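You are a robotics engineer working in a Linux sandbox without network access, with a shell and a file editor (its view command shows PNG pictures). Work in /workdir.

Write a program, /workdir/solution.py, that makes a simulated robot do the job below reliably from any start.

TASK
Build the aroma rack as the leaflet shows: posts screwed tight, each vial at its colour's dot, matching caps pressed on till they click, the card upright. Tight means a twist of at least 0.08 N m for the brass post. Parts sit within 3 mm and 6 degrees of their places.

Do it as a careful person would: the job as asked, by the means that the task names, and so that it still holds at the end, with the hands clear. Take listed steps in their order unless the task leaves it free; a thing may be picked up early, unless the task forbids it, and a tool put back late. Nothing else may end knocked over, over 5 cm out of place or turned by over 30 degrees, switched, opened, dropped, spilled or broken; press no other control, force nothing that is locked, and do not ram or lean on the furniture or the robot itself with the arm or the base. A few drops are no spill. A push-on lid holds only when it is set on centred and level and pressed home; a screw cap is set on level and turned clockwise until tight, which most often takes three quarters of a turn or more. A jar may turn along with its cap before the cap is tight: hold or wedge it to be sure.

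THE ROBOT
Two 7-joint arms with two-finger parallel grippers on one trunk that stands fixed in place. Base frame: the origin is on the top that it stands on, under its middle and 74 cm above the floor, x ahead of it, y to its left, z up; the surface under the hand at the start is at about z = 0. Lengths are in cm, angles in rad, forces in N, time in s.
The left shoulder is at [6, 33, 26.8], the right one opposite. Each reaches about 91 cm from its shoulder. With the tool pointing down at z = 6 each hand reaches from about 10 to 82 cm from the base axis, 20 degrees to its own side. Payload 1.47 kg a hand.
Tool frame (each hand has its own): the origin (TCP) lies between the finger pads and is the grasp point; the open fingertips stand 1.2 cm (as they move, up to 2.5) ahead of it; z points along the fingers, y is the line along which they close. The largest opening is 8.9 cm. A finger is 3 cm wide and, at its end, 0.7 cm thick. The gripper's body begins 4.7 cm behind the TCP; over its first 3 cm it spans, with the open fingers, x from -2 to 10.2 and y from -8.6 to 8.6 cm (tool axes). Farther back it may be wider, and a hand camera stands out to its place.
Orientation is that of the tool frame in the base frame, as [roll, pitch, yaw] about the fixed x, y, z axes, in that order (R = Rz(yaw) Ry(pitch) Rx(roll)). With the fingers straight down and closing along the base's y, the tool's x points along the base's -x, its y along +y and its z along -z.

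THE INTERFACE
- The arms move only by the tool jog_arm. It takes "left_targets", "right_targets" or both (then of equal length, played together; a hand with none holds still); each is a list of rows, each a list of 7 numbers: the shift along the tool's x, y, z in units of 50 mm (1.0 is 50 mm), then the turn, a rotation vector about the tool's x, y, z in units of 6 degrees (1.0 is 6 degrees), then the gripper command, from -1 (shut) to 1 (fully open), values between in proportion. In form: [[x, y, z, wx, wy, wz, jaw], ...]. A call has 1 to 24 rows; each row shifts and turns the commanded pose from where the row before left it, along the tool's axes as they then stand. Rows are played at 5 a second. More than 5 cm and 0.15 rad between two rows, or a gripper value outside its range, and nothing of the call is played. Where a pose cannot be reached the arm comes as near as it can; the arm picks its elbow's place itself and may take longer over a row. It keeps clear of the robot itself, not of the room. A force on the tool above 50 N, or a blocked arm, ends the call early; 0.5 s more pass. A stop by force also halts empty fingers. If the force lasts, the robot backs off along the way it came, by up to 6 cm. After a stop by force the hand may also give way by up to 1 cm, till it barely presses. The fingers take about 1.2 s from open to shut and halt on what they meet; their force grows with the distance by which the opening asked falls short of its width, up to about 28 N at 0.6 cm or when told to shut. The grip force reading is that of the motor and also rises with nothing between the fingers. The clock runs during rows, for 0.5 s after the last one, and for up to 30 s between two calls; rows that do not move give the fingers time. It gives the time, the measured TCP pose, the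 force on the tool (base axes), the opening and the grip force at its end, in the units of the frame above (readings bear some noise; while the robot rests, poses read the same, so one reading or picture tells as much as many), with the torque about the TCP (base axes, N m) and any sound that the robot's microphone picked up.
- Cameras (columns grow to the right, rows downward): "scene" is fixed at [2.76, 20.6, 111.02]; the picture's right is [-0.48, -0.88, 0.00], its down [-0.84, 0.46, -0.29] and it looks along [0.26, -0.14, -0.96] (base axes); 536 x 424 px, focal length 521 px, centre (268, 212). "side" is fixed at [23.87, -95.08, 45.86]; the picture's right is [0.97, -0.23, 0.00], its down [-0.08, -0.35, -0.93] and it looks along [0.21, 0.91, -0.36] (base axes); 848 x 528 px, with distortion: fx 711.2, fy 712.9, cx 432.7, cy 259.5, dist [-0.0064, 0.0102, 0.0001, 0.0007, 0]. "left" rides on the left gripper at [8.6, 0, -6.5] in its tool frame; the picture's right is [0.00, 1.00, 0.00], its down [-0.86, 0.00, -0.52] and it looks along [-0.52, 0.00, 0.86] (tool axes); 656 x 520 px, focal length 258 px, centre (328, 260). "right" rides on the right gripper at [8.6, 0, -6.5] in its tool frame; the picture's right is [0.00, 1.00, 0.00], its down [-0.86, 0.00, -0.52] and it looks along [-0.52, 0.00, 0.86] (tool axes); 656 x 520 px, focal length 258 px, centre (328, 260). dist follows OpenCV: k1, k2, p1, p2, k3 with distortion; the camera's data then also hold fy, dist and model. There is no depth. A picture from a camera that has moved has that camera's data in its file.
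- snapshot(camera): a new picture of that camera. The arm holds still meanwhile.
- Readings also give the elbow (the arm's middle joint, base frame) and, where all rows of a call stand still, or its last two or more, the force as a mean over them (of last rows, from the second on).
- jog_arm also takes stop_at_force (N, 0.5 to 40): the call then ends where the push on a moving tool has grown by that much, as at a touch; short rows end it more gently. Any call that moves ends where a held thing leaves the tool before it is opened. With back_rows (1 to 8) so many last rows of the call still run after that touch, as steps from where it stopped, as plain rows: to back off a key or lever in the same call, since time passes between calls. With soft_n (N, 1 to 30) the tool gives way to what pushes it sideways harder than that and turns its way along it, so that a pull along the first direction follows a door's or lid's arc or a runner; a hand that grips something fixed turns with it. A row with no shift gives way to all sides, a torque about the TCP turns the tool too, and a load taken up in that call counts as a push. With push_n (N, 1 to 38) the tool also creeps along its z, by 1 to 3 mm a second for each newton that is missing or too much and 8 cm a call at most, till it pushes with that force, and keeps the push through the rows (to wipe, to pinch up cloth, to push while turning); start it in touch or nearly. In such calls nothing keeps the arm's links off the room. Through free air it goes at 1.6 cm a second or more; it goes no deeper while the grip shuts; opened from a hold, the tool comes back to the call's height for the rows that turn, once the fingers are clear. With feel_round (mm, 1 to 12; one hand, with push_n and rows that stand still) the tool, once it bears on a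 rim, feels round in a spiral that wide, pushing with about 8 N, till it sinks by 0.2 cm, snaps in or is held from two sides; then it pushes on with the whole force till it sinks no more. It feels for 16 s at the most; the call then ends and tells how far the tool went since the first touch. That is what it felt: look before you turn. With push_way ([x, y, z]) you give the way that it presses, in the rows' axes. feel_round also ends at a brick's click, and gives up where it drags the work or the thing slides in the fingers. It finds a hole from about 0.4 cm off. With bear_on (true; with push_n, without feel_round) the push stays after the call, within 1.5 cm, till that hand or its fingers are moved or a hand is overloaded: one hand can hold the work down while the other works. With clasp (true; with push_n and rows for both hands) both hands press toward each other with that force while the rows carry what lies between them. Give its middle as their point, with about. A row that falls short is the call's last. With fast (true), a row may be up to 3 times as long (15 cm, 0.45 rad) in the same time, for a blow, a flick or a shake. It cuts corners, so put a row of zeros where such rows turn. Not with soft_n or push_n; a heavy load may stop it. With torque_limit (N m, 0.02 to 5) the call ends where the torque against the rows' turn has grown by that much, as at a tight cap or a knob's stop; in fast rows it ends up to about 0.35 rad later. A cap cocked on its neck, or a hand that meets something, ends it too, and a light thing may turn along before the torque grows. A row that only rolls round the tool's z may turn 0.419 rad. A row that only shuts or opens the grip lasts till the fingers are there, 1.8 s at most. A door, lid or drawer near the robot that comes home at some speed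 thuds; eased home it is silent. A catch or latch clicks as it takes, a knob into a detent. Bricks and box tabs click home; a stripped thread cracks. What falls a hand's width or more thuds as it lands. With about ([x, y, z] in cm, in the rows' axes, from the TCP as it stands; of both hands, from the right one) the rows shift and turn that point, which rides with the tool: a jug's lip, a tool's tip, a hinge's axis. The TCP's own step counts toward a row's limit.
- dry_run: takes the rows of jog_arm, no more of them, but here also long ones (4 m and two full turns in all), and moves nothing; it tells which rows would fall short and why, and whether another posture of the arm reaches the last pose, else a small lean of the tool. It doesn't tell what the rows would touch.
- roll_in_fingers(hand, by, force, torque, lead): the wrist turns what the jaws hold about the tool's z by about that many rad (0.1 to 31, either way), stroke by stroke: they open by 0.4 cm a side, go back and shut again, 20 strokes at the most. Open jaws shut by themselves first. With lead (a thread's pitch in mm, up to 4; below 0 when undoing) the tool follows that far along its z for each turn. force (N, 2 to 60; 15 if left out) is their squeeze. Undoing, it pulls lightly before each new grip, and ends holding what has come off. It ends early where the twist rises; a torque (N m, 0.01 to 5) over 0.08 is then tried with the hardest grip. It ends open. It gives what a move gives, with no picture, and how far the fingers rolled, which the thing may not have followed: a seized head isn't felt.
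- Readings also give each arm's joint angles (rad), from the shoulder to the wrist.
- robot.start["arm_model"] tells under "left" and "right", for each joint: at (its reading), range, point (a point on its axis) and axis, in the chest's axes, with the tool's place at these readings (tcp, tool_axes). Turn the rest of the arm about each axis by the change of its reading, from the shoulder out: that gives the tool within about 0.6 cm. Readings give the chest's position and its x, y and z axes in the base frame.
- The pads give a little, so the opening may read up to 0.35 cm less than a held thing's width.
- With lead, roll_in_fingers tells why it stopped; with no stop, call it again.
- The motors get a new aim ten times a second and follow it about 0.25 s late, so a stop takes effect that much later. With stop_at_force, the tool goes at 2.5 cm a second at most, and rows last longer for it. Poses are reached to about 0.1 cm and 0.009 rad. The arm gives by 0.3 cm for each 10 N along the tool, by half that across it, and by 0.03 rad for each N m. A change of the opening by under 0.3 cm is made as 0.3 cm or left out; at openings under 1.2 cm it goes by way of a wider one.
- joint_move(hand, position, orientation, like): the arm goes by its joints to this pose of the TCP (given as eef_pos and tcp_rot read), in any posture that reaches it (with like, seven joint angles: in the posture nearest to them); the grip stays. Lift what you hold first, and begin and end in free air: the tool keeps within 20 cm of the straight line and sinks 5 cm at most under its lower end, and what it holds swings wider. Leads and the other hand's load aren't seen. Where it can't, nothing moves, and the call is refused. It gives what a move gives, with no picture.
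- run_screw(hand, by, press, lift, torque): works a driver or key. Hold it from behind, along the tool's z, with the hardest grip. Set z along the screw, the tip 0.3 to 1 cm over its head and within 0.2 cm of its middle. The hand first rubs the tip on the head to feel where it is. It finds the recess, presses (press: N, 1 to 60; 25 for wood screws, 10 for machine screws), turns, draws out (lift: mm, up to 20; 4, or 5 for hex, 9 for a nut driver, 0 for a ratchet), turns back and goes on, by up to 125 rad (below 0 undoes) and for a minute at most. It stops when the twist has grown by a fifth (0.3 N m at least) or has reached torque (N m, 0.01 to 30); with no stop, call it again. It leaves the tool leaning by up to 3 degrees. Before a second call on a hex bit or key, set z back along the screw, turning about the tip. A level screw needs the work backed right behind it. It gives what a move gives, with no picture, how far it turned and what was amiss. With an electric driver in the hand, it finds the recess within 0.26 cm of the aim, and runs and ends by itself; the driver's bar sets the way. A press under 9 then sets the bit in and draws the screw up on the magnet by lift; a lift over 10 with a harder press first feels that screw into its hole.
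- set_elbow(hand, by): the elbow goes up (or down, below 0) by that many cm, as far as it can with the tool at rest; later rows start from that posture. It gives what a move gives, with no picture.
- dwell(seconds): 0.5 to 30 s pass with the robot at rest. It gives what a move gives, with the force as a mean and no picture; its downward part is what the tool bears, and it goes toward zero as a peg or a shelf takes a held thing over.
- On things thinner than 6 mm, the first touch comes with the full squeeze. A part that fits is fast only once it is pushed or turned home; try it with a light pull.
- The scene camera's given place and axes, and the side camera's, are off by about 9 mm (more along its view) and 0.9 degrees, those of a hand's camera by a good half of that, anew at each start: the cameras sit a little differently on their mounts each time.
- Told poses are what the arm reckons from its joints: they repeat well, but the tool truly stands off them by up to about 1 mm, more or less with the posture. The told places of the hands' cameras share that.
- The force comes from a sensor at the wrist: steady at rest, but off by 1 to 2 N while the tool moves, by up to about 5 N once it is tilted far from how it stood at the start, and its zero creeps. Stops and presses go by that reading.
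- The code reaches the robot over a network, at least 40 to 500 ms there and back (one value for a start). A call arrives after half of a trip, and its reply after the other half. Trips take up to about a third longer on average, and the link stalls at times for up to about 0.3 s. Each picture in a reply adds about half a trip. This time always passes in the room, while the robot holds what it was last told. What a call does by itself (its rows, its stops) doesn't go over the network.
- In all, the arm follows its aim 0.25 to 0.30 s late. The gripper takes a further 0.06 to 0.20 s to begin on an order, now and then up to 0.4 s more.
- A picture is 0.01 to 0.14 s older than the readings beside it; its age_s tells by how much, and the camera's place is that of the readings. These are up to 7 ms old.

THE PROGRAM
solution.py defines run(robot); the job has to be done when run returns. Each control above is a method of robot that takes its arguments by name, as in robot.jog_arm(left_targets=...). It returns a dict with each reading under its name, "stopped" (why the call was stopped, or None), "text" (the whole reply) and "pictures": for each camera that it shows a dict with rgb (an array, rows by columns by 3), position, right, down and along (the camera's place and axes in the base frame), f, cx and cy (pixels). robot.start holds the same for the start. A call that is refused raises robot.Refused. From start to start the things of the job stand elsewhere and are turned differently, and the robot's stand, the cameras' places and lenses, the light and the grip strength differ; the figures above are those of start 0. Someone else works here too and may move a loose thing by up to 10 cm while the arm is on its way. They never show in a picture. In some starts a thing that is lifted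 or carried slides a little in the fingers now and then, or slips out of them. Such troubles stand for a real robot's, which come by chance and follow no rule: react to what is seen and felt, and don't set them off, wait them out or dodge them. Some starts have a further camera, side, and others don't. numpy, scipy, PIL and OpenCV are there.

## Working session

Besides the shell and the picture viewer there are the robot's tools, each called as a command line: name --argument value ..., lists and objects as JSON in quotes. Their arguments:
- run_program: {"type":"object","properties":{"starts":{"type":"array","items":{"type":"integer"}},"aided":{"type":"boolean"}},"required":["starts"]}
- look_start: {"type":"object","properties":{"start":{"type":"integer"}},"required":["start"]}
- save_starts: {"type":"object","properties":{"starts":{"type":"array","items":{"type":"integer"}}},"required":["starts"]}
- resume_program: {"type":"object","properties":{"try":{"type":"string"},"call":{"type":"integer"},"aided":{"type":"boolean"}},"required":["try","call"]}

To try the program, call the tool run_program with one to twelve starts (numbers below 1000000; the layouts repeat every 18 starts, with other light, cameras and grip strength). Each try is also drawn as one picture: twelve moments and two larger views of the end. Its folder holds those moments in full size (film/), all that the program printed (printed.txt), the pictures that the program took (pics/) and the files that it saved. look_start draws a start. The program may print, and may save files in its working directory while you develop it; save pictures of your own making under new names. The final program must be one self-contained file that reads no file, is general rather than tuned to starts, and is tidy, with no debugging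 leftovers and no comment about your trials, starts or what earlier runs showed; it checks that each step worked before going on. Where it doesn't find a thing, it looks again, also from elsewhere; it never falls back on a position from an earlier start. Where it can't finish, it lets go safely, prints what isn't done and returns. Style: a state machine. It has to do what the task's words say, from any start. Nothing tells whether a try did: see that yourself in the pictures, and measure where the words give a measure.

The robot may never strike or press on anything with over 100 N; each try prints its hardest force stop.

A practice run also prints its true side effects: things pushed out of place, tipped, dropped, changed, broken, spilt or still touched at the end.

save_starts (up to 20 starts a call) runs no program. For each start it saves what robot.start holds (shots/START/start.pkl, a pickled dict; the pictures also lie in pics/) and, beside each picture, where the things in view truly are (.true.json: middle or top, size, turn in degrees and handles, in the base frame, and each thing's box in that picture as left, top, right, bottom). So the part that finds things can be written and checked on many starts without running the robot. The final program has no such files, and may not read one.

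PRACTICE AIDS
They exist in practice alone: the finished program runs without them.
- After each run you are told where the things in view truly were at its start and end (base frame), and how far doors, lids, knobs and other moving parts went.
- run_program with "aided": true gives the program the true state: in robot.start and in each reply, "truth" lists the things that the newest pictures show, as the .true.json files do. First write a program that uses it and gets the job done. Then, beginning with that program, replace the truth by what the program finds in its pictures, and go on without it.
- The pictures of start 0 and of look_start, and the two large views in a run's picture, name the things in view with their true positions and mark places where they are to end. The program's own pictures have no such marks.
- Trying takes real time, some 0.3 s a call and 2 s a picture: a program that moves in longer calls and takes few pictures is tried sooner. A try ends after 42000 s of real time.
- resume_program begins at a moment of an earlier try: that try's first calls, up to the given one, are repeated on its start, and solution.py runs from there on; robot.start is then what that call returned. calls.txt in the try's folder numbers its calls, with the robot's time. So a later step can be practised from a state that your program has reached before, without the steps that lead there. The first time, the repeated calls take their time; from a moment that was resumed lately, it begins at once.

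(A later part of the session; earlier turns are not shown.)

```bash
cd /workdir; cat src/i_grip.py src/j_hands.py
```

```text
# ---------------------------------------------------------------------------------------------
# Choosing grips
# ---------------------------------------------------------------------------------------------

WIDTHS = {"base": BASE[1], "rail": RAIL[1], "card": CARD[1], "post": 2 * POST_RADIUS, "vial": 2 * VIAL_RADIUS,
          "cap": 2 * CAP_RADIUS}
PAD_HALF, PAD_LENGTH = 1.5, 3.0

Grip = namedtuple("Grip", "cost tool width opening")
Way = namedtuple("Way", "cost frame tool rise posture")
Carry = namedtuple("Carry", "cost hand grip pick place")


def with_plays(cost, tips, rotation, width):
    """A grip with the fingertips' middle at tips: approached wide open, and barely open for tight places."""
    tool = pose(tips - rotation[:, 2] * reach_of_tips(width), rotation)
    return [Grip(cost + extra, tool, width, min(OPEN, width + 2 * play)) for play, extra in ((0.8, 0.0), (0.3, 0.9))]


def end_grips(kind, lowest, pitches):
    """Grips from above the upper end of a round part, with the fingers reaching down to that height."""
    grips = []
    for pitch in pitches:
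        rotation, lean = tool_down(0, pitch * DEG), abs(math.sin(pitch * DEG))
        tips = EZ * (lowest + PAD_HALF * lean) + EX * np.sign(rotation[0, 2]) * 1.3 * lean
        grips += with_plays(abs(pitch) / 20, tips, rotation, WIDTHS[kind])
    return grips


def side_grips(kind, heights, pitches, best_pitch):
    """Grips across a round part, centred at the heights, no deeper than they can be while it lies."""
    grips, axis = [], np.outer(np.arange(-4, 4, 0.05), EZ)
    for (rank, height), pitch, less in itertools.product(enumerate(heights), pitches, (0.0, 0.22)):
        for rotation in (tool_down(0, pitch * DEG), tool_down(0, -pitch * DEG)):
            depth = min(1.0, WIDTHS[kind] / 2 - 0.16) - less - PAD_HALF * abs(math.cos(pitch * DEG))
            tips = EX * np.sign(rotation[0, 2]) * depth
            local = (axis - tips) @ rotation
            held = axis[(np.abs(local[:, 0]) < PAD_HALF) & (local[:, 2] < 0) & (local[:, 2] > -PAD_LENGTH)]
            cost = 0.3 * rank + abs(pitch - best_pitch) / 25 + 5 * less
            grips += with_plays(cost, tips + height * EZ - held.mean(0), rotation, WIDTHS[kind])
    return grips


def lengthwise_grips(kind):
    """Grips on both ends of a round part that lies; they serve where its sides cannot be reached."""
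    grips = []
    for (shift, depth, cost), sense in itertools.product(((0, 0.6, 1.5), (1.0, 0.45, 2), (-1.0, 0.45, 2)), (1, -1)):
        rotation = np.column_stack([sense * EY, sense * EZ, EX])
        grips += with_plays(cost, np.array([depth, shift, HEIGHTS[kind] / 2]), rotation, HEIGHTS[kind])
    return grips


def flat_grips(kind, lowest, offsets, pitches):
    """Grips from above across the width of the base, the rail or the card."""
    grips = []
    for (rank, x), pitch, yaw in itertools.product(enumerate(offsets), pitches, (0, math.pi)):
        tips = np.array([x, 0, lowest + PAD_HALF * abs(math.sin(pitch * DEG))])
        grips += with_plays(abs(pitch) / 20 + 0.3 * rank, tips, tool_down(yaw, pitch * DEG), WIDTHS[kind])
    return grips


def symmetries(kind, angles=range(0, 360, 15)):
    angles = angles if kind in PAINTED else (0, 180) if kind == "rail" else (0,)
    return np.array([flat_pose(0, 0, 0, angle * DEG) for angle in angles])


def spun_level(frame):
    """The pose of a round part that lies, turned about its axis so that its y is level."""
    across = unit(np.cross(EZ, frame[:3, 2]))
    return pose(frame[:3, 3], np.column_stack([np.cross(across, frame[:3, 2]), across, frame[:3, 2]]))


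def symmetric(*angles):
    return [sign * angle for angle in angles for sign in ((1, -1) if angle else (1,))]


# Grips with which a part goes into its seat, and for round parts those to stand it up or lay it down.
SEAT_GRIPS = {
    "base": flat_grips("base", 0.4, (1, 3, -1, 5), symmetric(0, 15, 30)),
    "rail": flat_grips("rail", 0.16, symmetric(0, 2.2, 4.4, 6.6), (0,)),
    "card": flat_grips("card", 6.6, (0,), symmetric(0, 15, 30)),
    "post": end_grips("post", 1.7, (0,)),
    "vial": end_grips("vial", 7.0, symmetric(0, 15, 30)),
    "cap": end_grips("cap", 0.25, symmetric(0, 12, 24))}
STAND_GRIPS = {
    "post": end_grips("post", 1.7, symmetric(0, 15, 30, 45)) + side_grips("post", (3.2, 2.4), (65, 50, 78), 65),
    "vial": end_grips("vial", 6.0, symmetric(0, 15, 30, 45)) + side_grips("vial", (6.0, 7.2), (65, 50, 78), 65),
    "cap": end_grips("cap", 0.25, symmetric(0, 15, 30, 45, 60)) + side_grips("cap", (1.0,), (50, 40, 62), 50)}
LAY_GRIPS = {kind: side_grips(kind, heights, (90, 75, 105, 60, 120, 45, 135), 90) + lengthwise_grips(kind)
             for kind, heights in (("post", (2.2, 3.3, 1.0)), ("vial", (4.6, 6.5, 2.5)), ("cap", (0.85,)))}
DETOUR = 2.5


class GripPlanner:
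    """Finds a hand and a grip with which a part can be both taken and set where it has to go."""

    def __init__(self, planner):
        self.planner, self.world, self.avoid = planner, planner.world, []

    def rise(self, part, frame):
        """How far over this pose the hand, with the part or without, is clear of the things around."""
        middle = middle_of(part, frame)
        around = {"base": 22, "rail": 17}.get(part.kind, 9)
        tops = [solid.frame[2, 3] + solid.extent[2] for solid in self.world.things([part])
                if solid.distance(np.array([*middle[:2], solid.frame[2, 3]])) < around]
        return max([6.0] + [top + 2.8 - min(frame[2, 3], middle[2]) for top in tops])

    def squeeze(self, part, tools, grip, least=0.14):
        """What it costs that the hand comes near things on its way down to the tools; inf if too near."""
        costs = 5 * np.abs(tools[:, 2, 1])
        costs[(np.abs(tools[:, 2, 1]) > 0.4) | (tools[:, 2, 2] > -0.15)] = np.inf
        for failed in self.avoid:
            costs += 1.5 * (np.abs(tools - failed)[:, :3].max(1) < (0.3, 0.3, 0.3, 0.6)).all(1)
        for width, heights in ((grip.width, (0,)), (grip.opening, (0,)), (grip.opening, (0, 1, 2.2, 3.5, 5, 7))):
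            todo = np.flatnonzero(costs < np.inf)
            if len(todo):
                line = np.stack([shifted(tools[todo], height * EZ) for height in heights], 1)
                ground, others = (gaps.min(1) for gaps in self.planner.hand_gaps(line, width, [part]))
                costs[todo] += np.where((ground > least - 0.06) & (others > least), 2 * np.maximum(0, 0.7 - others) ** 2, np.inf)
        return costs

    def open_ways(self, part, places, grip, facing=None):
        """The ways down to the places, given as (cost, pose), on which the hand has room."""
        ways = []
        for cost, frame in places:
            if part.kind in PAINTED and is_lying(frame):
                frames = spun_level(frame) @ symmetries(part.kind, np.add.outer((0, 180), (0, 7, -7, 15, -15)).ravel())
            else:
                frames = frame @ symmetries(part.kind)
            tools, rise = frames @ grip.tool, self.rise(part, frame)
            costs = cost + self.squeeze(part, tools, grip)
            if facing is not None:
                costs += 0.1 * np.clip(((tools[:, :3, 3] - facing) * tools[:, :3, 0])[:, :2].sum(1), 0, 12)
            ways += [Way(*way, rise, None) for way in zip(costs, frames, tools) if way[0] < np.inf]
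        return sorted(ways, key=lambda way: way.cost)[:60]

    def best_way(self, hand, ways, opening):
        lines = np.array([[shifted(way.tool, share * way.rise * EZ) for share in (1, 0.5, 0)] for way in ways])
        postures, costs = self.planner.postures(hand, lines, opening)
        costs += [way.cost for way in ways]
        best = int(np.argmin(costs))
        return ways[best]._replace(cost=costs[best], posture=postures[best])

    def carry(self, part, goals, grips, facing=None):
        """The cheapest carry of the part to one of the goals, given as (cost, pose); None if there is none."""
        best = None
        for grip in sorted(grips, key=lambda grip: grip.cost):
            if best is not None and best.cost < grip.cost + 0.6:
                break
            picks = self.open_ways(part, [(0.0, part.pose)], grip)
            places = self.open_ways(part, goals, grip, facing) if picks else []
            for hand in HANDS if places else ():
                pick = self.best_way(hand, picks, grip.opening)
                if pick.cost < np.inf:
                    place = self.best_way(hand, places, grip.opening)
                    cost = grip.cost + pick.cost + place.cost
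                    if cost < (np.inf if best is None else best.cost):
                        best = Carry(cost, hand, grip, pick, place)
        return best

    def room_for(self, part, frames, margin):
        """The gap, up to the margin, that the part would have to other things at each of the poses."""
        return clearance(self.world.things([part]) + self.world.frame + self.world.room(),
                         place_spheres(frames, COVERS[part.kind]), margin)

    def stands(self, part, near, count=3):
        """Free places on the board, as (cost, pose), to stand a round part on; close to the point is cheap."""
        world = self.world
        frames = world.board @ np.array([flat_pose(x, y, BOARD_TOP) for x in range(-12, 13, 2) for y in range(-34, 35, 2)])
        points = frames[:, :3, 3]
        costs = 0.01 * np.linalg.norm(points - near, axis=1) + 0.4 * (6 - self.room_for(part, frames, 6.0))
        costs += 0.03 * np.abs(points[:, 0] - 35) + 0.02 * np.maximum(0, np.abs(points[:, 1]) - 20)
        chosen = []
        for index in np.argsort(costs):
            if len(chosen) < count and all(length(points[index] - points[other]) > 7 for other in chosen):
                chosen.append(index)
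        return [(costs[index] - costs.min(), frames[index]) for index in chosen]

    def couches(self, part, near):
        """Free places, as (cost, pose), to lay a round part down on."""
        radius, half = PAINTED[part.kind][0], HEIGHTS[part.kind] / 2
        return [(cost, axis_pose(frame[:3, 3] + radius * EZ - half * level(yaw), level(yaw)))
                for cost, frame in self.stands(part, near, 2) for yaw in np.arange(0, 360, 45) * DEG]

    def bed_costs(self, frames):
        """How ill each pose suits the base: it has to lie wholly on the board, clear of things and in easy reach."""
        corners = place_spheres(frames, sphere_grid((-19, 19), (-3.9, 3.9), (0,), 0))[..., :3]
        gaps, rows = self.room_for(self.world.base, frames, 4.0), frames @ (ROW_X, 0, 0, 1)
        costs = 0.5 * (4 - gaps) + 0.12 * np.abs(rows[:, 0] - 30) + 0.03 * np.abs(rows[:, 1]) + np.abs(frames[:, 0, 0])
        return np.where(self.world.on_board(corners, 0.3).all(1) & (gaps > 0.8), costs, np.inf)

    def beds(self, count=6):
        """The best places for the base, as (cost, pose)."""
        world = self.world
        yaw = math.copysign(math.pi / 2, heading((inverse(world.board) @ world.base.pose)[:3, 0]))
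        frames = world.board @ np.array([flat_pose(x, y, BOARD_TOP, yaw + skew * DEG) for x in range(-11, 11)
                                         for y in range(-12, 13, 2) for skew in symmetric(0, 10, 20)])
        costs = self.bed_costs(frames)
        return [(costs[index], frames[index]) for index in np.argsort(costs)[:count] if costs[index] < np.inf]

    def base_carry(self):
        """A carry that puts the base flat on the board in easy reach; None if it lies well enough."""
        base, beds = self.world.base, self.beds()
        here = self.bed_costs(base.pose[None])[0] if tilt(base.pose) < 0.7 * DEG else np.inf
        if not beds or here < beds[0][0] + 1.0:
            return None
        carry = self.carry(base, beds, SEAT_GRIPS["base"])
        if carry is None and here == np.inf:
            raise Hopeless("the base cannot be gripped")
        return carry

    def next_carry(self, part, seats):
        """The next carry on the part's way to a seat: that seat, or None for a place in between, and the carry."""
        base, kind, options = self.world.base.pose, part.kind, []
        if part.pose[2, 2] > 0.7:
            for seat in seats:
                carry = self.carry(part, [(0.0, base @ seat)], SEAT_GRIPS[kind], apply(base, (ROW_X, 0, 0)))
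                options += [(carry.cost, seat, carry)] if carry else []
        detour = DETOUR if options else 0.0
        if kind in PAINTED:
            near = (part.pose[:3, 3] + apply(base, seats[0][:3, 3])) / 2
            for goals, grips in ((self.stands, STAND_GRIPS), (self.couches, LAY_GRIPS)):
                if all(option[0] > detour + 0.5 for option in options):
                    carry = self.carry(part, goals(part, near), grips[kind])
                    options += [(carry.cost + detour, None, carry)] if carry else []
                detour += DETOUR
        if not options:
            raise Hopeless(f"the {part.name} cannot be gripped")
        return min(options, key=lambda option: option[0])[1:]


# ---------------------------------------------------------------------------------------------
# Taking and setting down
# ---------------------------------------------------------------------------------------------

TOUCH = 5.0


class Hands:
    """Takes a part, carries it and sets it down, looking and feeling at each step."""

    def __init__(self, body, eyes):
        self.body, self.eyes, self.world = body, eyes, eyes.world
        self.grips = GripPlanner(body.planner)
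        self.part = self.carry = self.hand = self.origin = self.width = None

    @property
    def is_holding(self):
        return self.hand is not None and self.body.load[self.hand] is not None

    def matched(self, frame, like):
        """The part's pose, turned about its own symmetry to be nearest to the other pose."""
        if self.part.kind in PAINTED:
            return pose(frame[:3, 3], align(like[:3, 2], frame[:3, 2]) @ like[:3, :3])
        return min(frame @ symmetries(self.part.kind), key=lambda option: gap(option, like)[1])

    def tool_for(self, frame):
        return frame @ inverse(self.body.load[self.hand][1])

    def held_pose(self):
        return self.body.tool(self.hand) @ self.body.load[self.hand][1]

    def take(self, part, carry):
        body, eyes, hand, grip, way = self.body, self.eyes, carry.hand, carry.grip, carry.pick
        self.part, self.carry, self.hand = part, carry, hand
        body.reach(hand, shifted(way.tool, way.rise * EZ), way.posture)
        body.set_jaw(hand, OPEN)
        views = [eyes.snap(hand)]
        eyes.review(views, [part])
        if not eyes.confirm(part, views):
            raise Lost(part, "is not at its place")
        tool = self.matched(part.pose, way.frame) @ grip.tool
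        if self.grips.squeeze(part, tool[None], grip, 0.04)[0] == np.inf:
            raise Trouble(f"the {part.name} needs another grip")
        self.grips.avoid.append(way.tool)
        body.jaw[hand] = grip.opening
        body.go(hand, shifted(tool, way.rise * EZ), speed=6, settle=5)
        body.retreat[hand] = body.aim[hand]
        if not body.move(hand, tool, stop_at_force=TOUCH):
            note("touched", body.tool(hand)[:3, 3] - tool[:3, 3], sound(body))
            if not body.reading["stopped"] or gap(body.tool(hand), tool)[0] > 0.25:
                raise Lost(part, "could not be reached")
            body.go(hand, shifted(body.aim[hand], 0.08 * EZ))
        views.append(eyes.snap(hand))
        if eyes.refit(part, views[-1:])[0] < SURE / 3 or not eyes.confirm(part, views, SURE / 2):
            raise Lost(part, "has left its place")
        self.origin = self.matched(part.pose, way.frame)
        aside = (self.origin @ grip.tool - body.tool(hand))[:3, 3] * (1, 1, 0)
        if length(aside) > 0.05:
            body.go(hand, shifted(body.aim[hand], aside), stop_at_force=TOUCH)
        self.width = body.set_jaw(hand, 0.0)
        note("grip", self.width, body.reading[hand + "_grip_force"], body.force(hand))
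        if not -min(0.45, grip.width / 2) < self.width - grip.width < 0.25:
            raise Lost(part, "is not between the fingers")
        body.load[hand] = part, inverse(body.tool(hand)) @ self.origin
        self.check_load(doubt_of(0.03, 0.003, 0.003, 0.003))
        self.grips.avoid.pop()
        body.go(hand, shifted(body.aim[hand], 2.5 * EZ), speed=4, settle=0)
        body.back_off(hand)
        self.check_load()

    def check_load(self, doubt=np.array([0.003, 0.003, 0.05, 0.001, 0.003, 0.001])):
        """Makes sure that the part is still held, and finds how it sits in the fingers."""
        body, hand = self.body, self.hand
        self.feel_load()
        part, in_hand = body.load[hand]
        view, hiders = self.eyes.snap(hand), self.world.things([part])
        frame = fit(OUTLINES[part.kind], view.tool @ in_hand, [view], doubt, NEAR, view.tool @ pose(1.5 * EZ), hiders)
        found = inverse(view.tool) @ frame
        note("in hand", merit(part, frame, [view], hiders), found[:3, 3] - in_hand[:3, 3],
             turn_vector(found[:3, :3] @ in_hand[:3, :3].T) / DEG, body.opening(hand), part=part, frame=frame)
        body.load[hand], part.pose = (part, found), frame
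        return view

    def feel_load(self):
        if self.body.opening(self.hand) < self.width - min(0.4, self.width / 2):
            self.part.last, self.part.pose = middle_of(self.part, self.held_pose()), None
            self.body.load[self.hand] = None
            raise Lost(self.part, "has slipped out of the fingers")

    def bring(self, way):
        """Carries the part to the top of the way down and gives a view from there."""
        body, hand = self.body, self.hand
        body.reach(hand, shifted(way.tool, way.rise * EZ), way.posture)
        body.rest()
        body.retreat[hand] = body.aim[hand]
        return self.check_load()

    def release(self, frame):
        self.body.set_jaw(self.hand, self.carry.grip.opening)
        self.body.load[self.hand] = None
        self.body.take_aim(self.hand)
        self.world.place(self.part, frame)

    def set_down(self, way, frame):
        """Carries the held part to a free place, lowers it until it bears and lets go."""
        body, hand, part = self.body, self.hand, self.part
        self.eyes.review([self.bring(way)], [part])
        tool = self.tool_for(frame)
        body.go(hand, shifted(tool, 0.8 * EZ), stop_at_force=TOUCH)
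        touched = not body.move(hand, shifted(tool, -0.6 * EZ), speed=1.2, stop_at_force=4.0)
        note("set down", touched, self.held_pose()[:3, 3] - frame[:3, 3], body.force(hand))
        self.release(frame)
        body.back_off(hand)
        if not self.eyes.confirm(part, [self.eyes.snap(hand)], SURE / 2):
            raise Lost(part, "did not stay where it was set")
```

```bash
cd /workdir; cat src/k_fit.py src/z_job.py dev/note.py dev/tail.py dev/ds.py
```

```text
# ---------------------------------------------------------------------------------------------
# Fitting parts to the rack
# ---------------------------------------------------------------------------------------------

# How far above its seat a part first meets the rack, and how far above it may come to rest.
ENTRY = {"post": STUD_HEIGHT, "rail": POST_LENGTH - POST_SHOULDER, "vial": POCKET_DEPTH + POST_SHOULDER + RAIL[2],
         "cap": 1.6, "card": HOLDER[2]}
HOME = {"post": 0.7, "rail": 0.2, "vial": 0.3, "cap": 0.9, "card": 0.3}
TIGHT, THREAD = 0.12, 1.0


class Fitter:
    """Lowers a held part into its seat on the rack and fastens it there."""

    def __init__(self, hands):
        self.hands, self.body, self.eyes, self.world = hands, hands.body, hands.eyes, hands.world

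    def goal(self, seat):
        """The tool pose that puts the held part in its seat."""
        return self.hands.tool_for(self.hands.matched(self.world.base.pose @ seat, self.hands.carry.place.frame))

    def height(self, seat):
        return self.body.tool(self.hands.hand)[2, 3] - self.goal(seat)[2, 3]

    def sight_rack(self, view):
        base = self.world.base
        if self.eyes.in_view(base, [view]) > 0.12 and not self.eyes.confirm(base, [view], SURE / 2):
            raise Lost(base, "is not at its place")

    def insert(self, seat):
        hands, body, hand, kind = self.hands, self.body, self.hands.hand, self.hands.part.kind
        self.sight_rack(hands.bring(hands.carry.place))
        body.go(hand, shifted(self.goal(seat), (ENTRY[kind] + 0.7) * EZ), stop_at_force=TOUCH)
        self.sight_rack(hands.check_load())
        along, across = unit(body.tool(hand)[:3, 0] * (1, 1, 0)), unit(body.tool(hand)[:3, 1] * (1, 1, 0))
        for x, y in ((0, 0), (1, 0), (-1, 0), (0, 1), (0, -1), (2, 0), (-2, 0)):
            goal = shifted(self.goal(seat), 0.09 * (x * along + y * across))
            body.go(hand, shifted(goal, (ENTRY[kind] + 0.4) * EZ), speed=3)
            body.move(hand, shifted(goal, -0.5 * EZ), speed=1.5, stop_at_force=TOUCH)
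            hands.feel_load()
            note("lowered", (x, y), body.tool(hand)[:3, 3] - goal[:3, 3], body.force(hand), sound(body))
            if self.height(seat) < HOME[kind]:
                return
            body.go(hand, shifted(body.aim[hand], (ENTRY[kind] + 0.4 - self.height(seat)) * EZ), speed=3)
        raise Trouble(f"the {hands.part.name} does not go into its seat")

    def screw(self, seat):
        body, hand = self.body, self.hands.hand
        start, wrist, tight = body.tool(hand), body.posture(hand)[6], False
        body.load[hand] = None
        for _ in range(3):
            reply = body.call("roll_in_fingers", hand=hand, by=20.0, force=15, torque=TIGHT, lead=THREAD)
            note("roll", reply["stopped"], sound(body), self.body.tool(hand)[:3, 3] - start[:3, 3], body.posture(hand))
            tight = reply["fingers rolled"] < 19
            if tight:
                break
        body.take_aim(hand)
        self.hands.release(self.world.base.pose @ seat)
        back = (wrist - body.posture(hand)[6]) * body.planner.arms[hand].wrist_sense
        body.go(hand, *[body.aim[hand] @ flat_pose(0, 0, 0, back * step / 4) for step in (1, 2, 3, 4)])
        return tight

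    def press(self, seat):
        body, hand = self.body, self.hands.hand
        for force in (10, 20, 30):
            body.move(hand, shifted(body.aim[hand], -2.0 * EZ), speed=1.0, stop_at_force=force)
            note("press", force, self.height(seat), body.force(hand), sound(body))
            if "click" in body.reading["text"]:
                return True
        return False


# ---------------------------------------------------------------------------------------------
# The job as a state machine
# ---------------------------------------------------------------------------------------------

TRIES_PER_PART = 10


class Job:
    """Each state is a method that gives the next one; a trouble in any of them leads to recover."""

    def __init__(self, robot):
        self.world = World()
        self.body = Body(robot, Planner(robot.start, self.world))
        self.eyes = Eyes(self.body)
        self.hands = Hands(self.body, self.eyes)
        self.fitter = Fitter(self.hands)
        self.part = self.seat = self.carry = self.trouble = None
        self.tries = Counter()

    def run(self):
        state = self.survey
        while state is not None:
            try:
                state = state()
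            except Trouble as trouble:
                note("TROUBLE", state.__name__, trouble)
                self.trouble = trouble
                state = self.stop if state == self.recover or isinstance(trouble, Hopeless) else self.recover

    def survey(self):
        """Finds the board and the base, calibrates the cameras on the base, then finds all parts."""
        world, eyes = self.world, self.eyes
        views = eyes.survey("right")
        world.board = find_board(views) if views else None
        views += eyes.survey("left")
        world.board = find_board(views) if views else None
        if world.board is None:
            raise Trouble("the work board is not to be seen")
        world.place(world.base, find_base(views, world, TopView()))
        if world.base.pose is None:
            raise Trouble("the base is not to be seen")
        eyes.calibrate(views)
        world.board = fit(OUTLINES["board"], world.board, views, doubt_of(0.5, 1e-3, 1e-4, 0.01), WIDE)
        world.dots = dot_colours(world.base.pose, views)
        if world.dots is None:
            raise Trouble("the dots on the base cannot be read")
        for parts in ([world.rail], [world.card], world.vials, world.caps, world.posts):
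            eyes.detect(parts, views)
        return self.choose

    def choose(self):
        """Goes on with the first part in the leaflet's order that is not in its place."""
        world = self.world
        todo = [part for part in world.parts if not part.done]
        if not todo:
            return self.inspect
        unsure = [part for part in world.parts if part.seat is None and (part.pose is None or part.doubted)]
        self.part = (unsure or todo)[0]
        self.tries[self.part] += 1
        if self.tries[self.part] > TRIES_PER_PART:
            raise Hopeless(f"the {self.part.name} could not be fitted")
        return self.locate if unsure else self.plan

    def locate(self):
        part = self.part
        if part.pose is None or not self.eyes.study(part):
            self.eyes.seek(part)
        part.doubted = False
        return self.choose

    def plan(self):
        part, grips = self.part, self.hands.grips
        if part.kind in PAINTED and is_lying(part.pose) and not self.eyes.study(part):
            return self.choose
        if part is self.world.base:
            self.seat, self.carry = None, grips.base_carry()
            if self.carry is None:
                part.done = True
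                return self.choose
        else:
            self.seat, self.carry = grips.next_carry(part, self.world.free_seats(part))
        note("PLAN", part.name, "seat" if self.seat is not None else self.carry.place.frame[:3, 2:].T, self.carry.hand,
             self.carry.cost, self.carry.grip.cost, self.carry.pick.cost, self.carry.pick.rise)
        return self.take

    def take(self):
        self.hands.take(self.part, self.carry)
        return self.set_down if self.seat is None else self.insert

    def set_down(self):
        self.hands.set_down(self.carry.place, self.carry.place.frame)
        self.part.done = self.part is self.world.base
        return self.choose

    def insert(self):
        self.fitter.insert(self.seat)
        return {"post": self.screw, "cap": self.press}.get(self.part.kind, self.let_go)

    def screw(self):
        if not self.fitter.screw(self.seat):
            raise Trouble(f"the {self.part.name} does not get tight")
        return self.verify

    def press(self):
        if not self.fitter.press(self.seat):
            note("the cap does not click")
        return self.let_go

    def let_go(self):
        self.hands.release(self.world.base.pose @ self.seat)
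        return self.verify

    def verify(self):
        part, hand = self.part, self.hands.hand
        self.body.back_off(hand)
        views = [self.eyes.snap(hand)]
        self.fitter.sight_rack(views[0])
        part.pose = self.world.base.pose @ self.seat
        score, frame = self.eyes.refit(part, views)
        note("verify", score, frame[:3, 3] - part.pose[:3, 3], part=part, frame=frame)
        part.seat, part.done = self.seat, True
        return self.choose

    def recover(self):
        """Gets the hands out of the way, with a held part put back where it came from."""
        body, hands, trouble = self.body, self.hands, self.trouble
        if self.world.dots is None:
            self.tries["survey"] += 1
            return self.survey if self.tries["survey"] < 3 else self.stop
        if hands.is_holding:
            try:
                hands.feel_load()
                body.back_off(hands.hand)
                hands.set_down(hands.carry.pick, hands.origin)
            except Lost as lost:
                lost.part.doubted = True
        if hands.hand is not None and body.retreat[hands.hand] is not None:
            body.set_jaw(hands.hand, hands.carry.grip.opening)
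            body.back_off(hands.hand)
        if isinstance(trouble, Lost):
            trouble.part.doubted = True
        return self.choose

    def inspect(self):
        return self.stop

    def stop(self):
        for hand in HANDS:
            try:
                self.body.park(hand)
            except Trouble as trouble:
                print(trouble)
        missing = [part.name for part in self.world.parts if not part.done]
        print(f"Not done ({self.trouble}): {', '.join(missing)}." if missing else "The aroma rack is built.")


def run(robot):
    Job(robot).run()

import pickle, os, sys
np.set_printoptions(precision=2, suppress=True, linewidth=200)
TRUTH = {}
NAMES = dict(zip(COLOURS, ('cherry', 'lemon', 'mint', 'violet', 'pepper')))
class Spy:
    def __init__(self, robot):
        self._r = robot; self.start = robot.start; self.Refused = robot.Refused; self.n = 0; self.t = 0; self.pics = 0
        TRUTH['spy'] = self
    def __getattr__(self, name):
        f = getattr(self._r, name)
        def g(**k):
            self.n += 1; self.pics += name == 'snapshot'
            r = f(**k); self.t = r.get('t', self.t)
            if r.get('truth'): TRUTH['now'] = r['truth']
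            if name == 'snapshot' and 'eyes' in TRUTH:
                e = TRUTH['eyes']; h = k['camera']; p = dict(r['pictures'][h]); p['rgb'] = cv2.imencode('.png', np.asarray(p['rgb']))[1]
                with open('state.pkl', 'ab') as f_:
                    pickle.dump(dict(n=self.pics, hand=h, pic=p, mounts=dict(e.mounts), tfc=e.tool_from_camera[h], opening=e.body.opening(h), board=e.world.board,
                        poses={q.name: q.pose for q in e.world.parts}, seats={q.name: q.seat for q in e.world.parts}, truth=r.get('truth'), load=e.body.load[h] and (e.body.load[h][0].name, e.body.load[h][1]),
                        q={x: e.body.posture(x) for x in HANDS}), f_)
            return r
        return g
def note(*a, part=None, frame=None):
    extra = ''
    if part is not None and 'now' in TRUTH:
        name = {'vial': NAMES.get(part.colour), 'cap': part.colour}.get(part.kind, part.kind)
        c = middle_of(part, frame)
        ts = [t for t in TRUTH['now'] if name in t['name']]
        if ts:
            t = min(ts, key=lambda t: length(c - t['centre'])); extra = f"| err {c - t['centre']} tilt {t['tilt']} est {tilt(frame)/DEG:.1f}"
            if a[0] == 'in hand':
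                b = TRUTH['eyes'].body; h = [h for h in HANDS if b.load[h]][0]; extra += f" true in hand {apply(inverse(b.tool(h)), t['centre'])}"
    s = TRUTH['spy']
    print(f'[{s.n} {s.t:.0f}s p{s.pics}]', *[f'{x:.2f}' if isinstance(x, (float, np.floating)) else x for x in a], extra, flush=True)

def sound(body):
    known = ('left_', 'right_', 'chest', 't:')
    return ' | '.join(l for l in body.reading['text'].splitlines() if not l.startswith(known) and not l.startswith('stopped in row'))

def run(robot):
    job = Job(Spy(robot)); TRUTH['eyes'] = job.eyes
    job.run(); note('END')
import sys,pickle,time; sys.path.insert(0,'/workdir/dev')
from lib import *
from viz import tile
np.set_printoptions(precision=2,suppress=True,linewidth=220)
ALL=list(range(18))+[108,115]
def load(s):
    d=pickle.load(open(f'/workdir/data/{s}.pkl','rb')); mounts={h:np.eye(4) for h in HANDS}; views=[]
    for l in d['log']:
        p=dict(l['pic']); p['rgb']=cv2.imdecode(p['rgb'],1)
        v=View(p,camera_pose(p),l['cam'],l['tool'],l['opening'],mounts); v.tag=l['tag']; v.raw=p['rgb']; views.append(v)
    return views,d['truth'],d['start']
def get(truth,name): return [t for t in truth if name in t['name']]
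def draw(v,items,scale=2,crop=None,hiders=()):
    im=cv2.resize(np.ascontiguousarray(v.raw[:,:,::-1]),None,fx=scale,fy=scale,interpolation=cv2.INTER_CUBIC)
    allp=[]
    for o,f in items:
        P,T=o.seen(f,v,hiders)
        for u in v.project(P):
            allp.append(u); cv2.circle(im,tuple(np.round(((u+0.5)*scale-0.5)*16).astype(int)),14,(0,255,0),-1,cv2.LINE_AA,4)
    if crop is not None:
        c=(v.project(np.array(crop[0],float))+0.5)*scale
        im=cv2.getRectSubPix(im,(crop[1],crop[1] if len(crop)<3 else crop[2]),tuple(map(float,np.round(c))))
    return im
def vortho(v,frame,xr,yr,res=0.02,grid=1):
    import viz
    return viz.ortho(v.raw,frame[:3,3],frame[:3,0],frame[:3,1],xr,yr,res,grid,pr=v.project)
def loadcal(s):
    views,truth,start=load(s); m,F=pickle.load(open(f'/workdir/data/{s}.cal','rb')); views[0].mounts.update(m)
    w=World(); b=get(truth,'board')[0]; w.board=flat_pose(*b['centre'][:2],0,(b['yaw']+90)*DEG); w.base.pose=F
    return views,truth,w,start
import glob
def states(run):
    d=glob.glob('/workdir/runs/'+run+'*')[0]; out={}
    with open(d+'/state.pkl','rb') as f:
        while True:
            try: s=pickle.load(f)
            except EOFError: break
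            out[s['n']]=s
    return out
def view_of(s,mounts=None):
    p=dict(s['pic']); p['rgb']=cv2.imdecode(p['rgb'],1); told=camera_pose(p)
    v=View(p,told,s['hand'],told@s['tfc'],s['opening'],mounts or s['mounts']); v.raw=p['rgb']; return v
def world_at(s):
    w=World(); w.board=s['board']; pl=Planner(pickle.load(open('/workdir/data/3.world','rb'))[1],w)
    for p in w.parts: p.pose=s['poses'][p.name]; p.seat=s['seats'][p.name]
    return w,pl
```

```bash
cd /workdir; grep '^\[' runs/018_start11/printed.txt | cut -c1-230 | tail -62; tail -c 2500 runs/018_start11/printed.txt; ls runs/018_start11 runs/018_start11/film
```

```text
[597 1400s p131] grip 2.36 27.80 [-0.56  0.99  0.05] 
[598 1400s p132] in hand 0.71 [-0.02 -0.   -0.  ] [-0.06 -0.    0.  ] 2.36 | err [ 0.04 -0.04 -0.02] tilt 0 est 0.3 true in hand [-0.1   0.03  4.6 ]
[601 1405s p133] in hand 0.70 [ 0.    0.   -0.01] [-0. -0. -0.] 2.36 | err [ 0.02 -0.03  0.05] tilt 0 est 0.3 true in hand [-0.09  0.01  4.7 ]
[604 1408s p134] in hand 0.76 [-0.   -0.   -0.01] [-0.   -0.03  0.  ] 2.36 | err [0.04 0.04 0.04] tilt 1 est 0.3 true in hand [-0.04  0.06  4.68]
[604 1408s p134] confirm base 0.85 [0.01 0.01 0.  ] | err [ 0.04  0.05 -0.6 ] tilt 0 est 0.0
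[606 1410s p135] in hand 0.78 [-0.01  0.   -0.  ] [-0.   -0.04  0.  ] 2.36 | err [0.07 0.05 0.01] tilt 1 est 0.2 true in hand [-0.03  0.05  4.64]
[606 1410s p135] confirm base 0.85 [ 0.02  0.   -0.  ] | err [ 0.06  0.05 -0.6 ] tilt 0 est 0.0
[608 1417s p135] lowered (0, 0) [0.02 0.01 0.47] [-0.4  1.1  0.8] left joints allow a turn about the tool's z of: [2.967, -4.712] 
[611 1427s p135] lowered (1, 0) [-0.    0.01  0.45] [-0.4  1.1  0.6] left joints allow a turn about the tool's z of: [2.967, -4.712] 
[614 1436s p135] lowered (-1, 0) [ 0.01 -0.02  0.44] [-0.2  0.5  0.3] left joints allow a turn about the tool's z of: [2.967, -4.712] 
[617 1446s p135] lowered (0, 1) [0.01 0.03 0.45] [-0.3  0.9  0.8] left joints allow a turn about the tool's z of: [2.967, -4.712] 
[620 1456s p135] lowered (0, -1) [-0.01 -0.02  0.44] [-0.4  1.   0.9] left joints allow a turn about the tool's z of: [2.967, -4.712] 
[623 1466s p135] lowered (2, 0) [-0.01  0.07  0.43] [-0.4  1.2  0.9] left joints allow a turn about the tool's z of: [2.967, -4.712] 
[626 1476s p135] lowered (-2, 0) [ 0.02 -0.11  0.42] [-0.5  1.3  0.6] left joints allow a turn about the tool's z of: [2.967, -4.712] 
[627 1479s p135] TROUBLE insert the red vial does not go into its seat 
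[631 1483s p136] in hand 0.71 [-0.   -0.    0.01] [ 0.   -0.01 -0.  ] 2.36 | err [-0.03 -0.    0.05] tilt 0 est 0.4 true in hand [-0.03 -0.01  4.67]
[633 1490s p136] set down True [-0.08 -0.01  0.01] [-0.5  0.9  0.5] 
[636 1495s p137] confirm red vial 0.73 [-0.09  0.   -0.  ] | err [-0.06 -0.04 -0.02] tilt 0 est 0.4
[636 1495s p137] PLAN red vial seat left 0.12 0.00 0.00 12.44 
[639 1498s p138] confirm red vial 0.73 [ 0.02  0.01 -0.  ] | err [-0.04 -0.03 -0.02] tilt 0 est 0.3
[642 1507s p139] confirm red vial 0.74 [-0.   -0.02 -0.  ] | err [-0.05 -0.05 -0.02] tilt 0 est 0.3
[644 1510s p139] grip 2.36 28.00 [-0.06  0.69  0.05] 
[645 1510s p140] in hand 0.69 [-0.02  0.06 -0.  ] [ 0.05  0.   -0.  ] 2.36 | err [ 0.    0.01 -0.04] tilt 0 est 0.3 true in hand [-0.03  0.02  4.63]
[648 1515s p141] in hand 0.67 [ 0.   -0.   -0.01] [ 0.01  0.   -0.  ] 2.36 | err [-0.03 -0.02  0.02] tilt 0 est 0.3 true in hand [ 0.03 -0.07  4.68]
[651 1518s p142] in hand 0.75 [-0. -0. -0.] [ 0.   -0.02 -0.  ] 2.36 | err [-0.03 -0.    0.06] tilt 1 est 0.3 true in hand [-0.05 -0.03  4.68]
[651 1518s p142] confirm base 0.85 [-0.03 -0.03  0.  ] | err [ 0.04  0.03 -0.6 ] tilt 0 est 0.0
[653 1520s p143] in hand 0.76 [-0.  0. -0.] [ 0.   -0.02 -0.  ] 2.36 | err [-0.02  0.06  0.08] tilt 1 est 0.3 true in hand [ 0.03 -0.02  4.7 ]
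[653 1520s p143] confirm base 0.84 [0.   0.01 0.  ] | err [ 0.04  0.04 -0.6 ] tilt 0 est 0.0
[655 1527s p143] lowered (0, 0) [-0.03  0.03  0.42] [-0.6  0.8  1.1] left joints allow a turn about the tool's z of: [2.967, -4.712] 
[658 1537s p143] lowered (1, 0) [0.02 0.02 0.4 ] [-0.1  0.8  0.4] left joints allow a turn about the tool's z of: [2.967, -4.712] 
[661 1546s p143] lowered (-1, 0) [ 0.   -0.02  0.84] [-0.4  1.   1.1] left joints allow a turn about the tool's z of: [2.967, -4.712] 
[664 1556s p143] lowered (0, 1) [ 0.04 -0.02  0.86] [-0.3  1.1  0.4] left joints allow a turn about the tool's z of: [2.967, -4.712] 
[667 1565s p143] lowered (0, -1) [-0.04  0.01  0.84] [-0.1  0.9  0.9] left joints allow a turn about the tool's z of: [2.967, -4.712] 
[670 1574s p143] lowered (2, 0) [-0.02  0.05  0.87] [-0.4  1.3  0.6] left joints allow a turn about the tool's z of: [2.967, -4.712] 
[673 1584s p143] lowered (-2, 0) [-0.01 -0.06  0.84] [-0.5  0.   0.8] left joints allow a turn about the tool's z of: [2.967, -4.712] 
[674 1587s p143] TROUBLE insert the red vial does not go into its seat 
[678 1591s p144] in hand 0.26 [-0.    0.    0.04] [ 0.   -0.02 -0.  ] 2.36 | err [-0.   -0.01  0.36] tilt 0 est 0.3 true in hand [-0.05 -0.02  5.04]
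[680 1599s p144] set down True [-0.01  0.01  0.38] [-0.7  0.6  0.5] 
[683 1603s p145] confirm red vial 0.73 [ 0.   -0.02 -0.  ] | err [-0.05  0.02 -0.02] tilt 0 est 0.3
[683 1603s p145] PLAN red vial seat left 0.12 0.00 0.00 12.44 
[686 1606s p146] confirm red vial 0.72 [-0.01 -0.02 -0.  ] | err [-0.06  0.   -0.02] tilt 0 est 0.3
[689 1615s p147] confirm red vial 0.72 [ 0.03  0.   -0.  ] | err [-0.02  0.   -0.02] tilt 0 est 0.3
[691 1619s p147] grip 2.36 28.10 [-0.49  0.77  0.55] 
[692 1619s p148] in hand 0.66 [-0.05  0.09 -0.  ] [ 0.05  0.03 -0.  ] 2.36 | err [ 0.01 -0.01 -0.02] tilt 1 est 0.4 true in hand [-0.05 -0.03  4.63]
[695 1623s p149] in hand 0.67 [ 0.    0.   -0.02] [ 0.01  0.01 -0.  ] 2.36 | err [0.01 0.04 0.08] tilt 1 est 0.3 true in hand [-0.03  0.04  4.74]
[698 1626s p150] in hand 0.68 [ 0.  0. -0.] [ 0.01  0.01 -0.  ] 2.36 | err [ 0.05  0.01 -0.  ] tilt 1 est 0.1 true in hand [-0.04 -0.    4.65]
[698 1626s p150] confirm base 0.65 [0.14 0.04 0.  ] | err [ 0.18  0.07 -0.6 ] tilt 0 est 0.0
[700 1628s p151] in hand 0.67 [0. 0. 0.] [ 0.01  0.01 -0.  ] 2.36 | err [ 0.03 -0.02  0.01] tilt 1 est 0.1 true in hand [-0.05  0.02  4.62]
[700 1628s p151] confirm base 0.27 [ 0.03 -0.02  0.  ] | err [ 0.21  0.05 -0.6 ] tilt 0 est 0.0
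[702 1635s p151] lowered (0, 0) [-0.05 -0.04  0.74] [-0.5  0.5  1.3] left joints allow a turn about the tool's z of: [3.84, -4.014] 
[705 1644s p151] lowered (1, 0) [-0.   -0.02  1.3 ] [-0.1  0.6 -0.2] left joints allow a turn about the tool's z of: [3.84, -4.014] 
[708 1654s p151] lowered (-1, 0) [-0.01  0.01  0.72] [-0.5  0.5  1.1] left joints allow a turn about the tool's z of: [3.84, -4.014] 
[711 1663s p151] lowered (0, 1) [-0.02  0.03  0.71] [-0.3  0.6  1. ] left joints allow a turn about the tool's z of: [3.84, -3.84] 
[714 1673s p151] lowered (0, -1) [-0.03 -0.07  0.69] [-0.4  0.1  0.5] left joints allow a turn about the tool's z of: [3.84, -4.014] 
[717 1682s p151] lowered (2, 0) [-0.05  0.04  0.7 ] [-0.6  0.9  0.6] left joints allow a turn about the tool's z of: [3.84, -4.014] 
[720 1692s p151] lowered (-2, 0) [-0.01  0.01  0.68] [-0.3 -0.9  0.2] left joints allow a turn about the tool's z of: [3.84, -4.014] 
[721 1695s p151] TROUBLE insert the red vial does not go into its seat 
[725 1699s p152] in hand 0.69 [-0.01  0.    0.2 ] [-0.   -0.05 -0.  ] 2.36 | err [ 0.04 -0.01  0.11] tilt 0 est 0.3 true in hand [-0.08  0.01  4.95]
[727 1706s p152] set down True [-0.03 -0.01  0.05] [-0.5  0.8  0.8] 
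[730 1710s p153] confirm red vial 0.73 [-0.04 -0.04 -0.  ] | err [ 0.04 -0.03 -0.02] tilt 0 est 0.3
[730 1710s p153] TROUBLE choose the red vial could not be fitted 
[731 1714s p153] END 
3
[689 1615s p147] confirm red vial 0.72 [ 0.03  0.   -0.  ] | err [-0.02  0.   -0.02] tilt 0 est 0.3
[691 1619s p147] grip 2.36 28.10 [-0.49  0.77  0.55] 
[692 1619s p148] in hand 0.66 [-0.05  0.09 -0.  ] [ 0.05  0.03 -0.  ] 2.36 | err [ 0.01 -0.01 -0.02] tilt 1 est 0.4 true in hand [-0.05 -0.03  4.63]
[695 1623s p149] in hand 0.67 [ 0.    0.   -0.02] [ 0.01  0.01 -0.  ] 2.36 | err [0.01 0.04 0.08] tilt 1 est 0.3 true in hand [-0.03  0.04  4.74]
[698 1626s p150] in hand 0.68 [ 0.  0. -0.] [ 0.01  0.01 -0.  ] 2.36 | err [ 0.05  0.01 -0.  ] tilt 1 est 0.1 true in hand [-0.04 -0.    4.65]
[698 1626s p150] confirm base 0.65 [0.14 0.04 0.  ] | err [ 0.18  0.07 -0.6 ] tilt 0 est 0.0
[700 1628s p151] in hand 0.67 [0. 0. 0.] [ 0.01  0.01 -0.  ] 2.36 | err [ 0.03 -0.02  0.01] tilt 1 est 0.1 true in hand [-0.05  0.02  4.62]
[700 1628s p151] confirm base 0.27 [ 0.03 -0.02  0.  ] | err [ 0.21  0.05 -0.6 ] tilt 0 est 0.0
[702 1635s p151] lowered (0, 0) [-0.05 -0.04  0.74] [-0.5  0.5  1.3] left joints allow a turn about the tool's z of: [3.84, -4.014] 
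[705 1644s p151] lowered (1, 0) [-0.   -0.02  1.3 ] [-0.1  0.6 -0.2] left joints allow a turn about the tool's z of: [3.84, -4.014] 
[708 1654s p151] lowered (-1, 0) [-0.01  0.01  0.72] [-0.5  0.5  1.1] left joints allow a turn about the tool's z of: [3.84, -4.014] 
[711 1663s p151] lowered (0, 1) [-0.02  0.03  0.71] [-0.3  0.6  1. ] left joints allow a turn about the tool's z of: [3.84, -3.84] 
[714 1673s p151] lowered (0, -1) [-0.03 -0.07  0.69] [-0.4  0.1  0.5] left joints allow a turn about the tool's z of: [3.84, -4.014] 
[717 1682s p151] lowered (2, 0) [-0.05  0.04  0.7 ] [-0.6  0.9  0.6] left joints allow a turn about the tool's z of: [3.84, -4.014] 
[720 1692s p151] lowered (-2, 0) [-0.01  0.01  0.68] [-0.3 -0.9  0.2] left joints allow a turn about the tool's z of: [3.84, -4.014] 
[721 1695s p151] TROUBLE insert the red vial does not go into its seat 
[725 1699s p152] in hand 0.69 [-0.01  0.    0.2 ] [-0.   -0.05 -0.  ] 2.36 | err [ 0.04 -0.01  0.11] tilt 0 est 0.3 true in hand [-0.08  0.01  4.95]
[727 1706s p152] set down True [-0.03 -0.01  0.05] [-0.5  0.8  0.8] 
[730 1710s p153] confirm red vial 0.73 [-0.04 -0.04 -0.  ] | err [ 0.04 -0.03 -0.02] tilt 0 est 0.3
[730 1710s p153] TROUBLE choose the red vial could not be fitted 
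Not done (the red vial could not be fitted): red vial, yellow vial, green vial, purple vial, black vial, red cap, yellow cap, green cap, purple cap, black cap, card.
[731 1714s p153] END 
runs/018_start11:
calls.txt
film
film.png
pics
printed.txt
solution.py
state.pkl

runs/018_start11/film:
00_0s.png
01_37s.png
02_81s.png
03_160s.png
04_228s.png
05_365s.png
06_567s.png
07_780s.png
08_1017s.png
09_1256s.png
10_1475s.png
11_1714s.png
```

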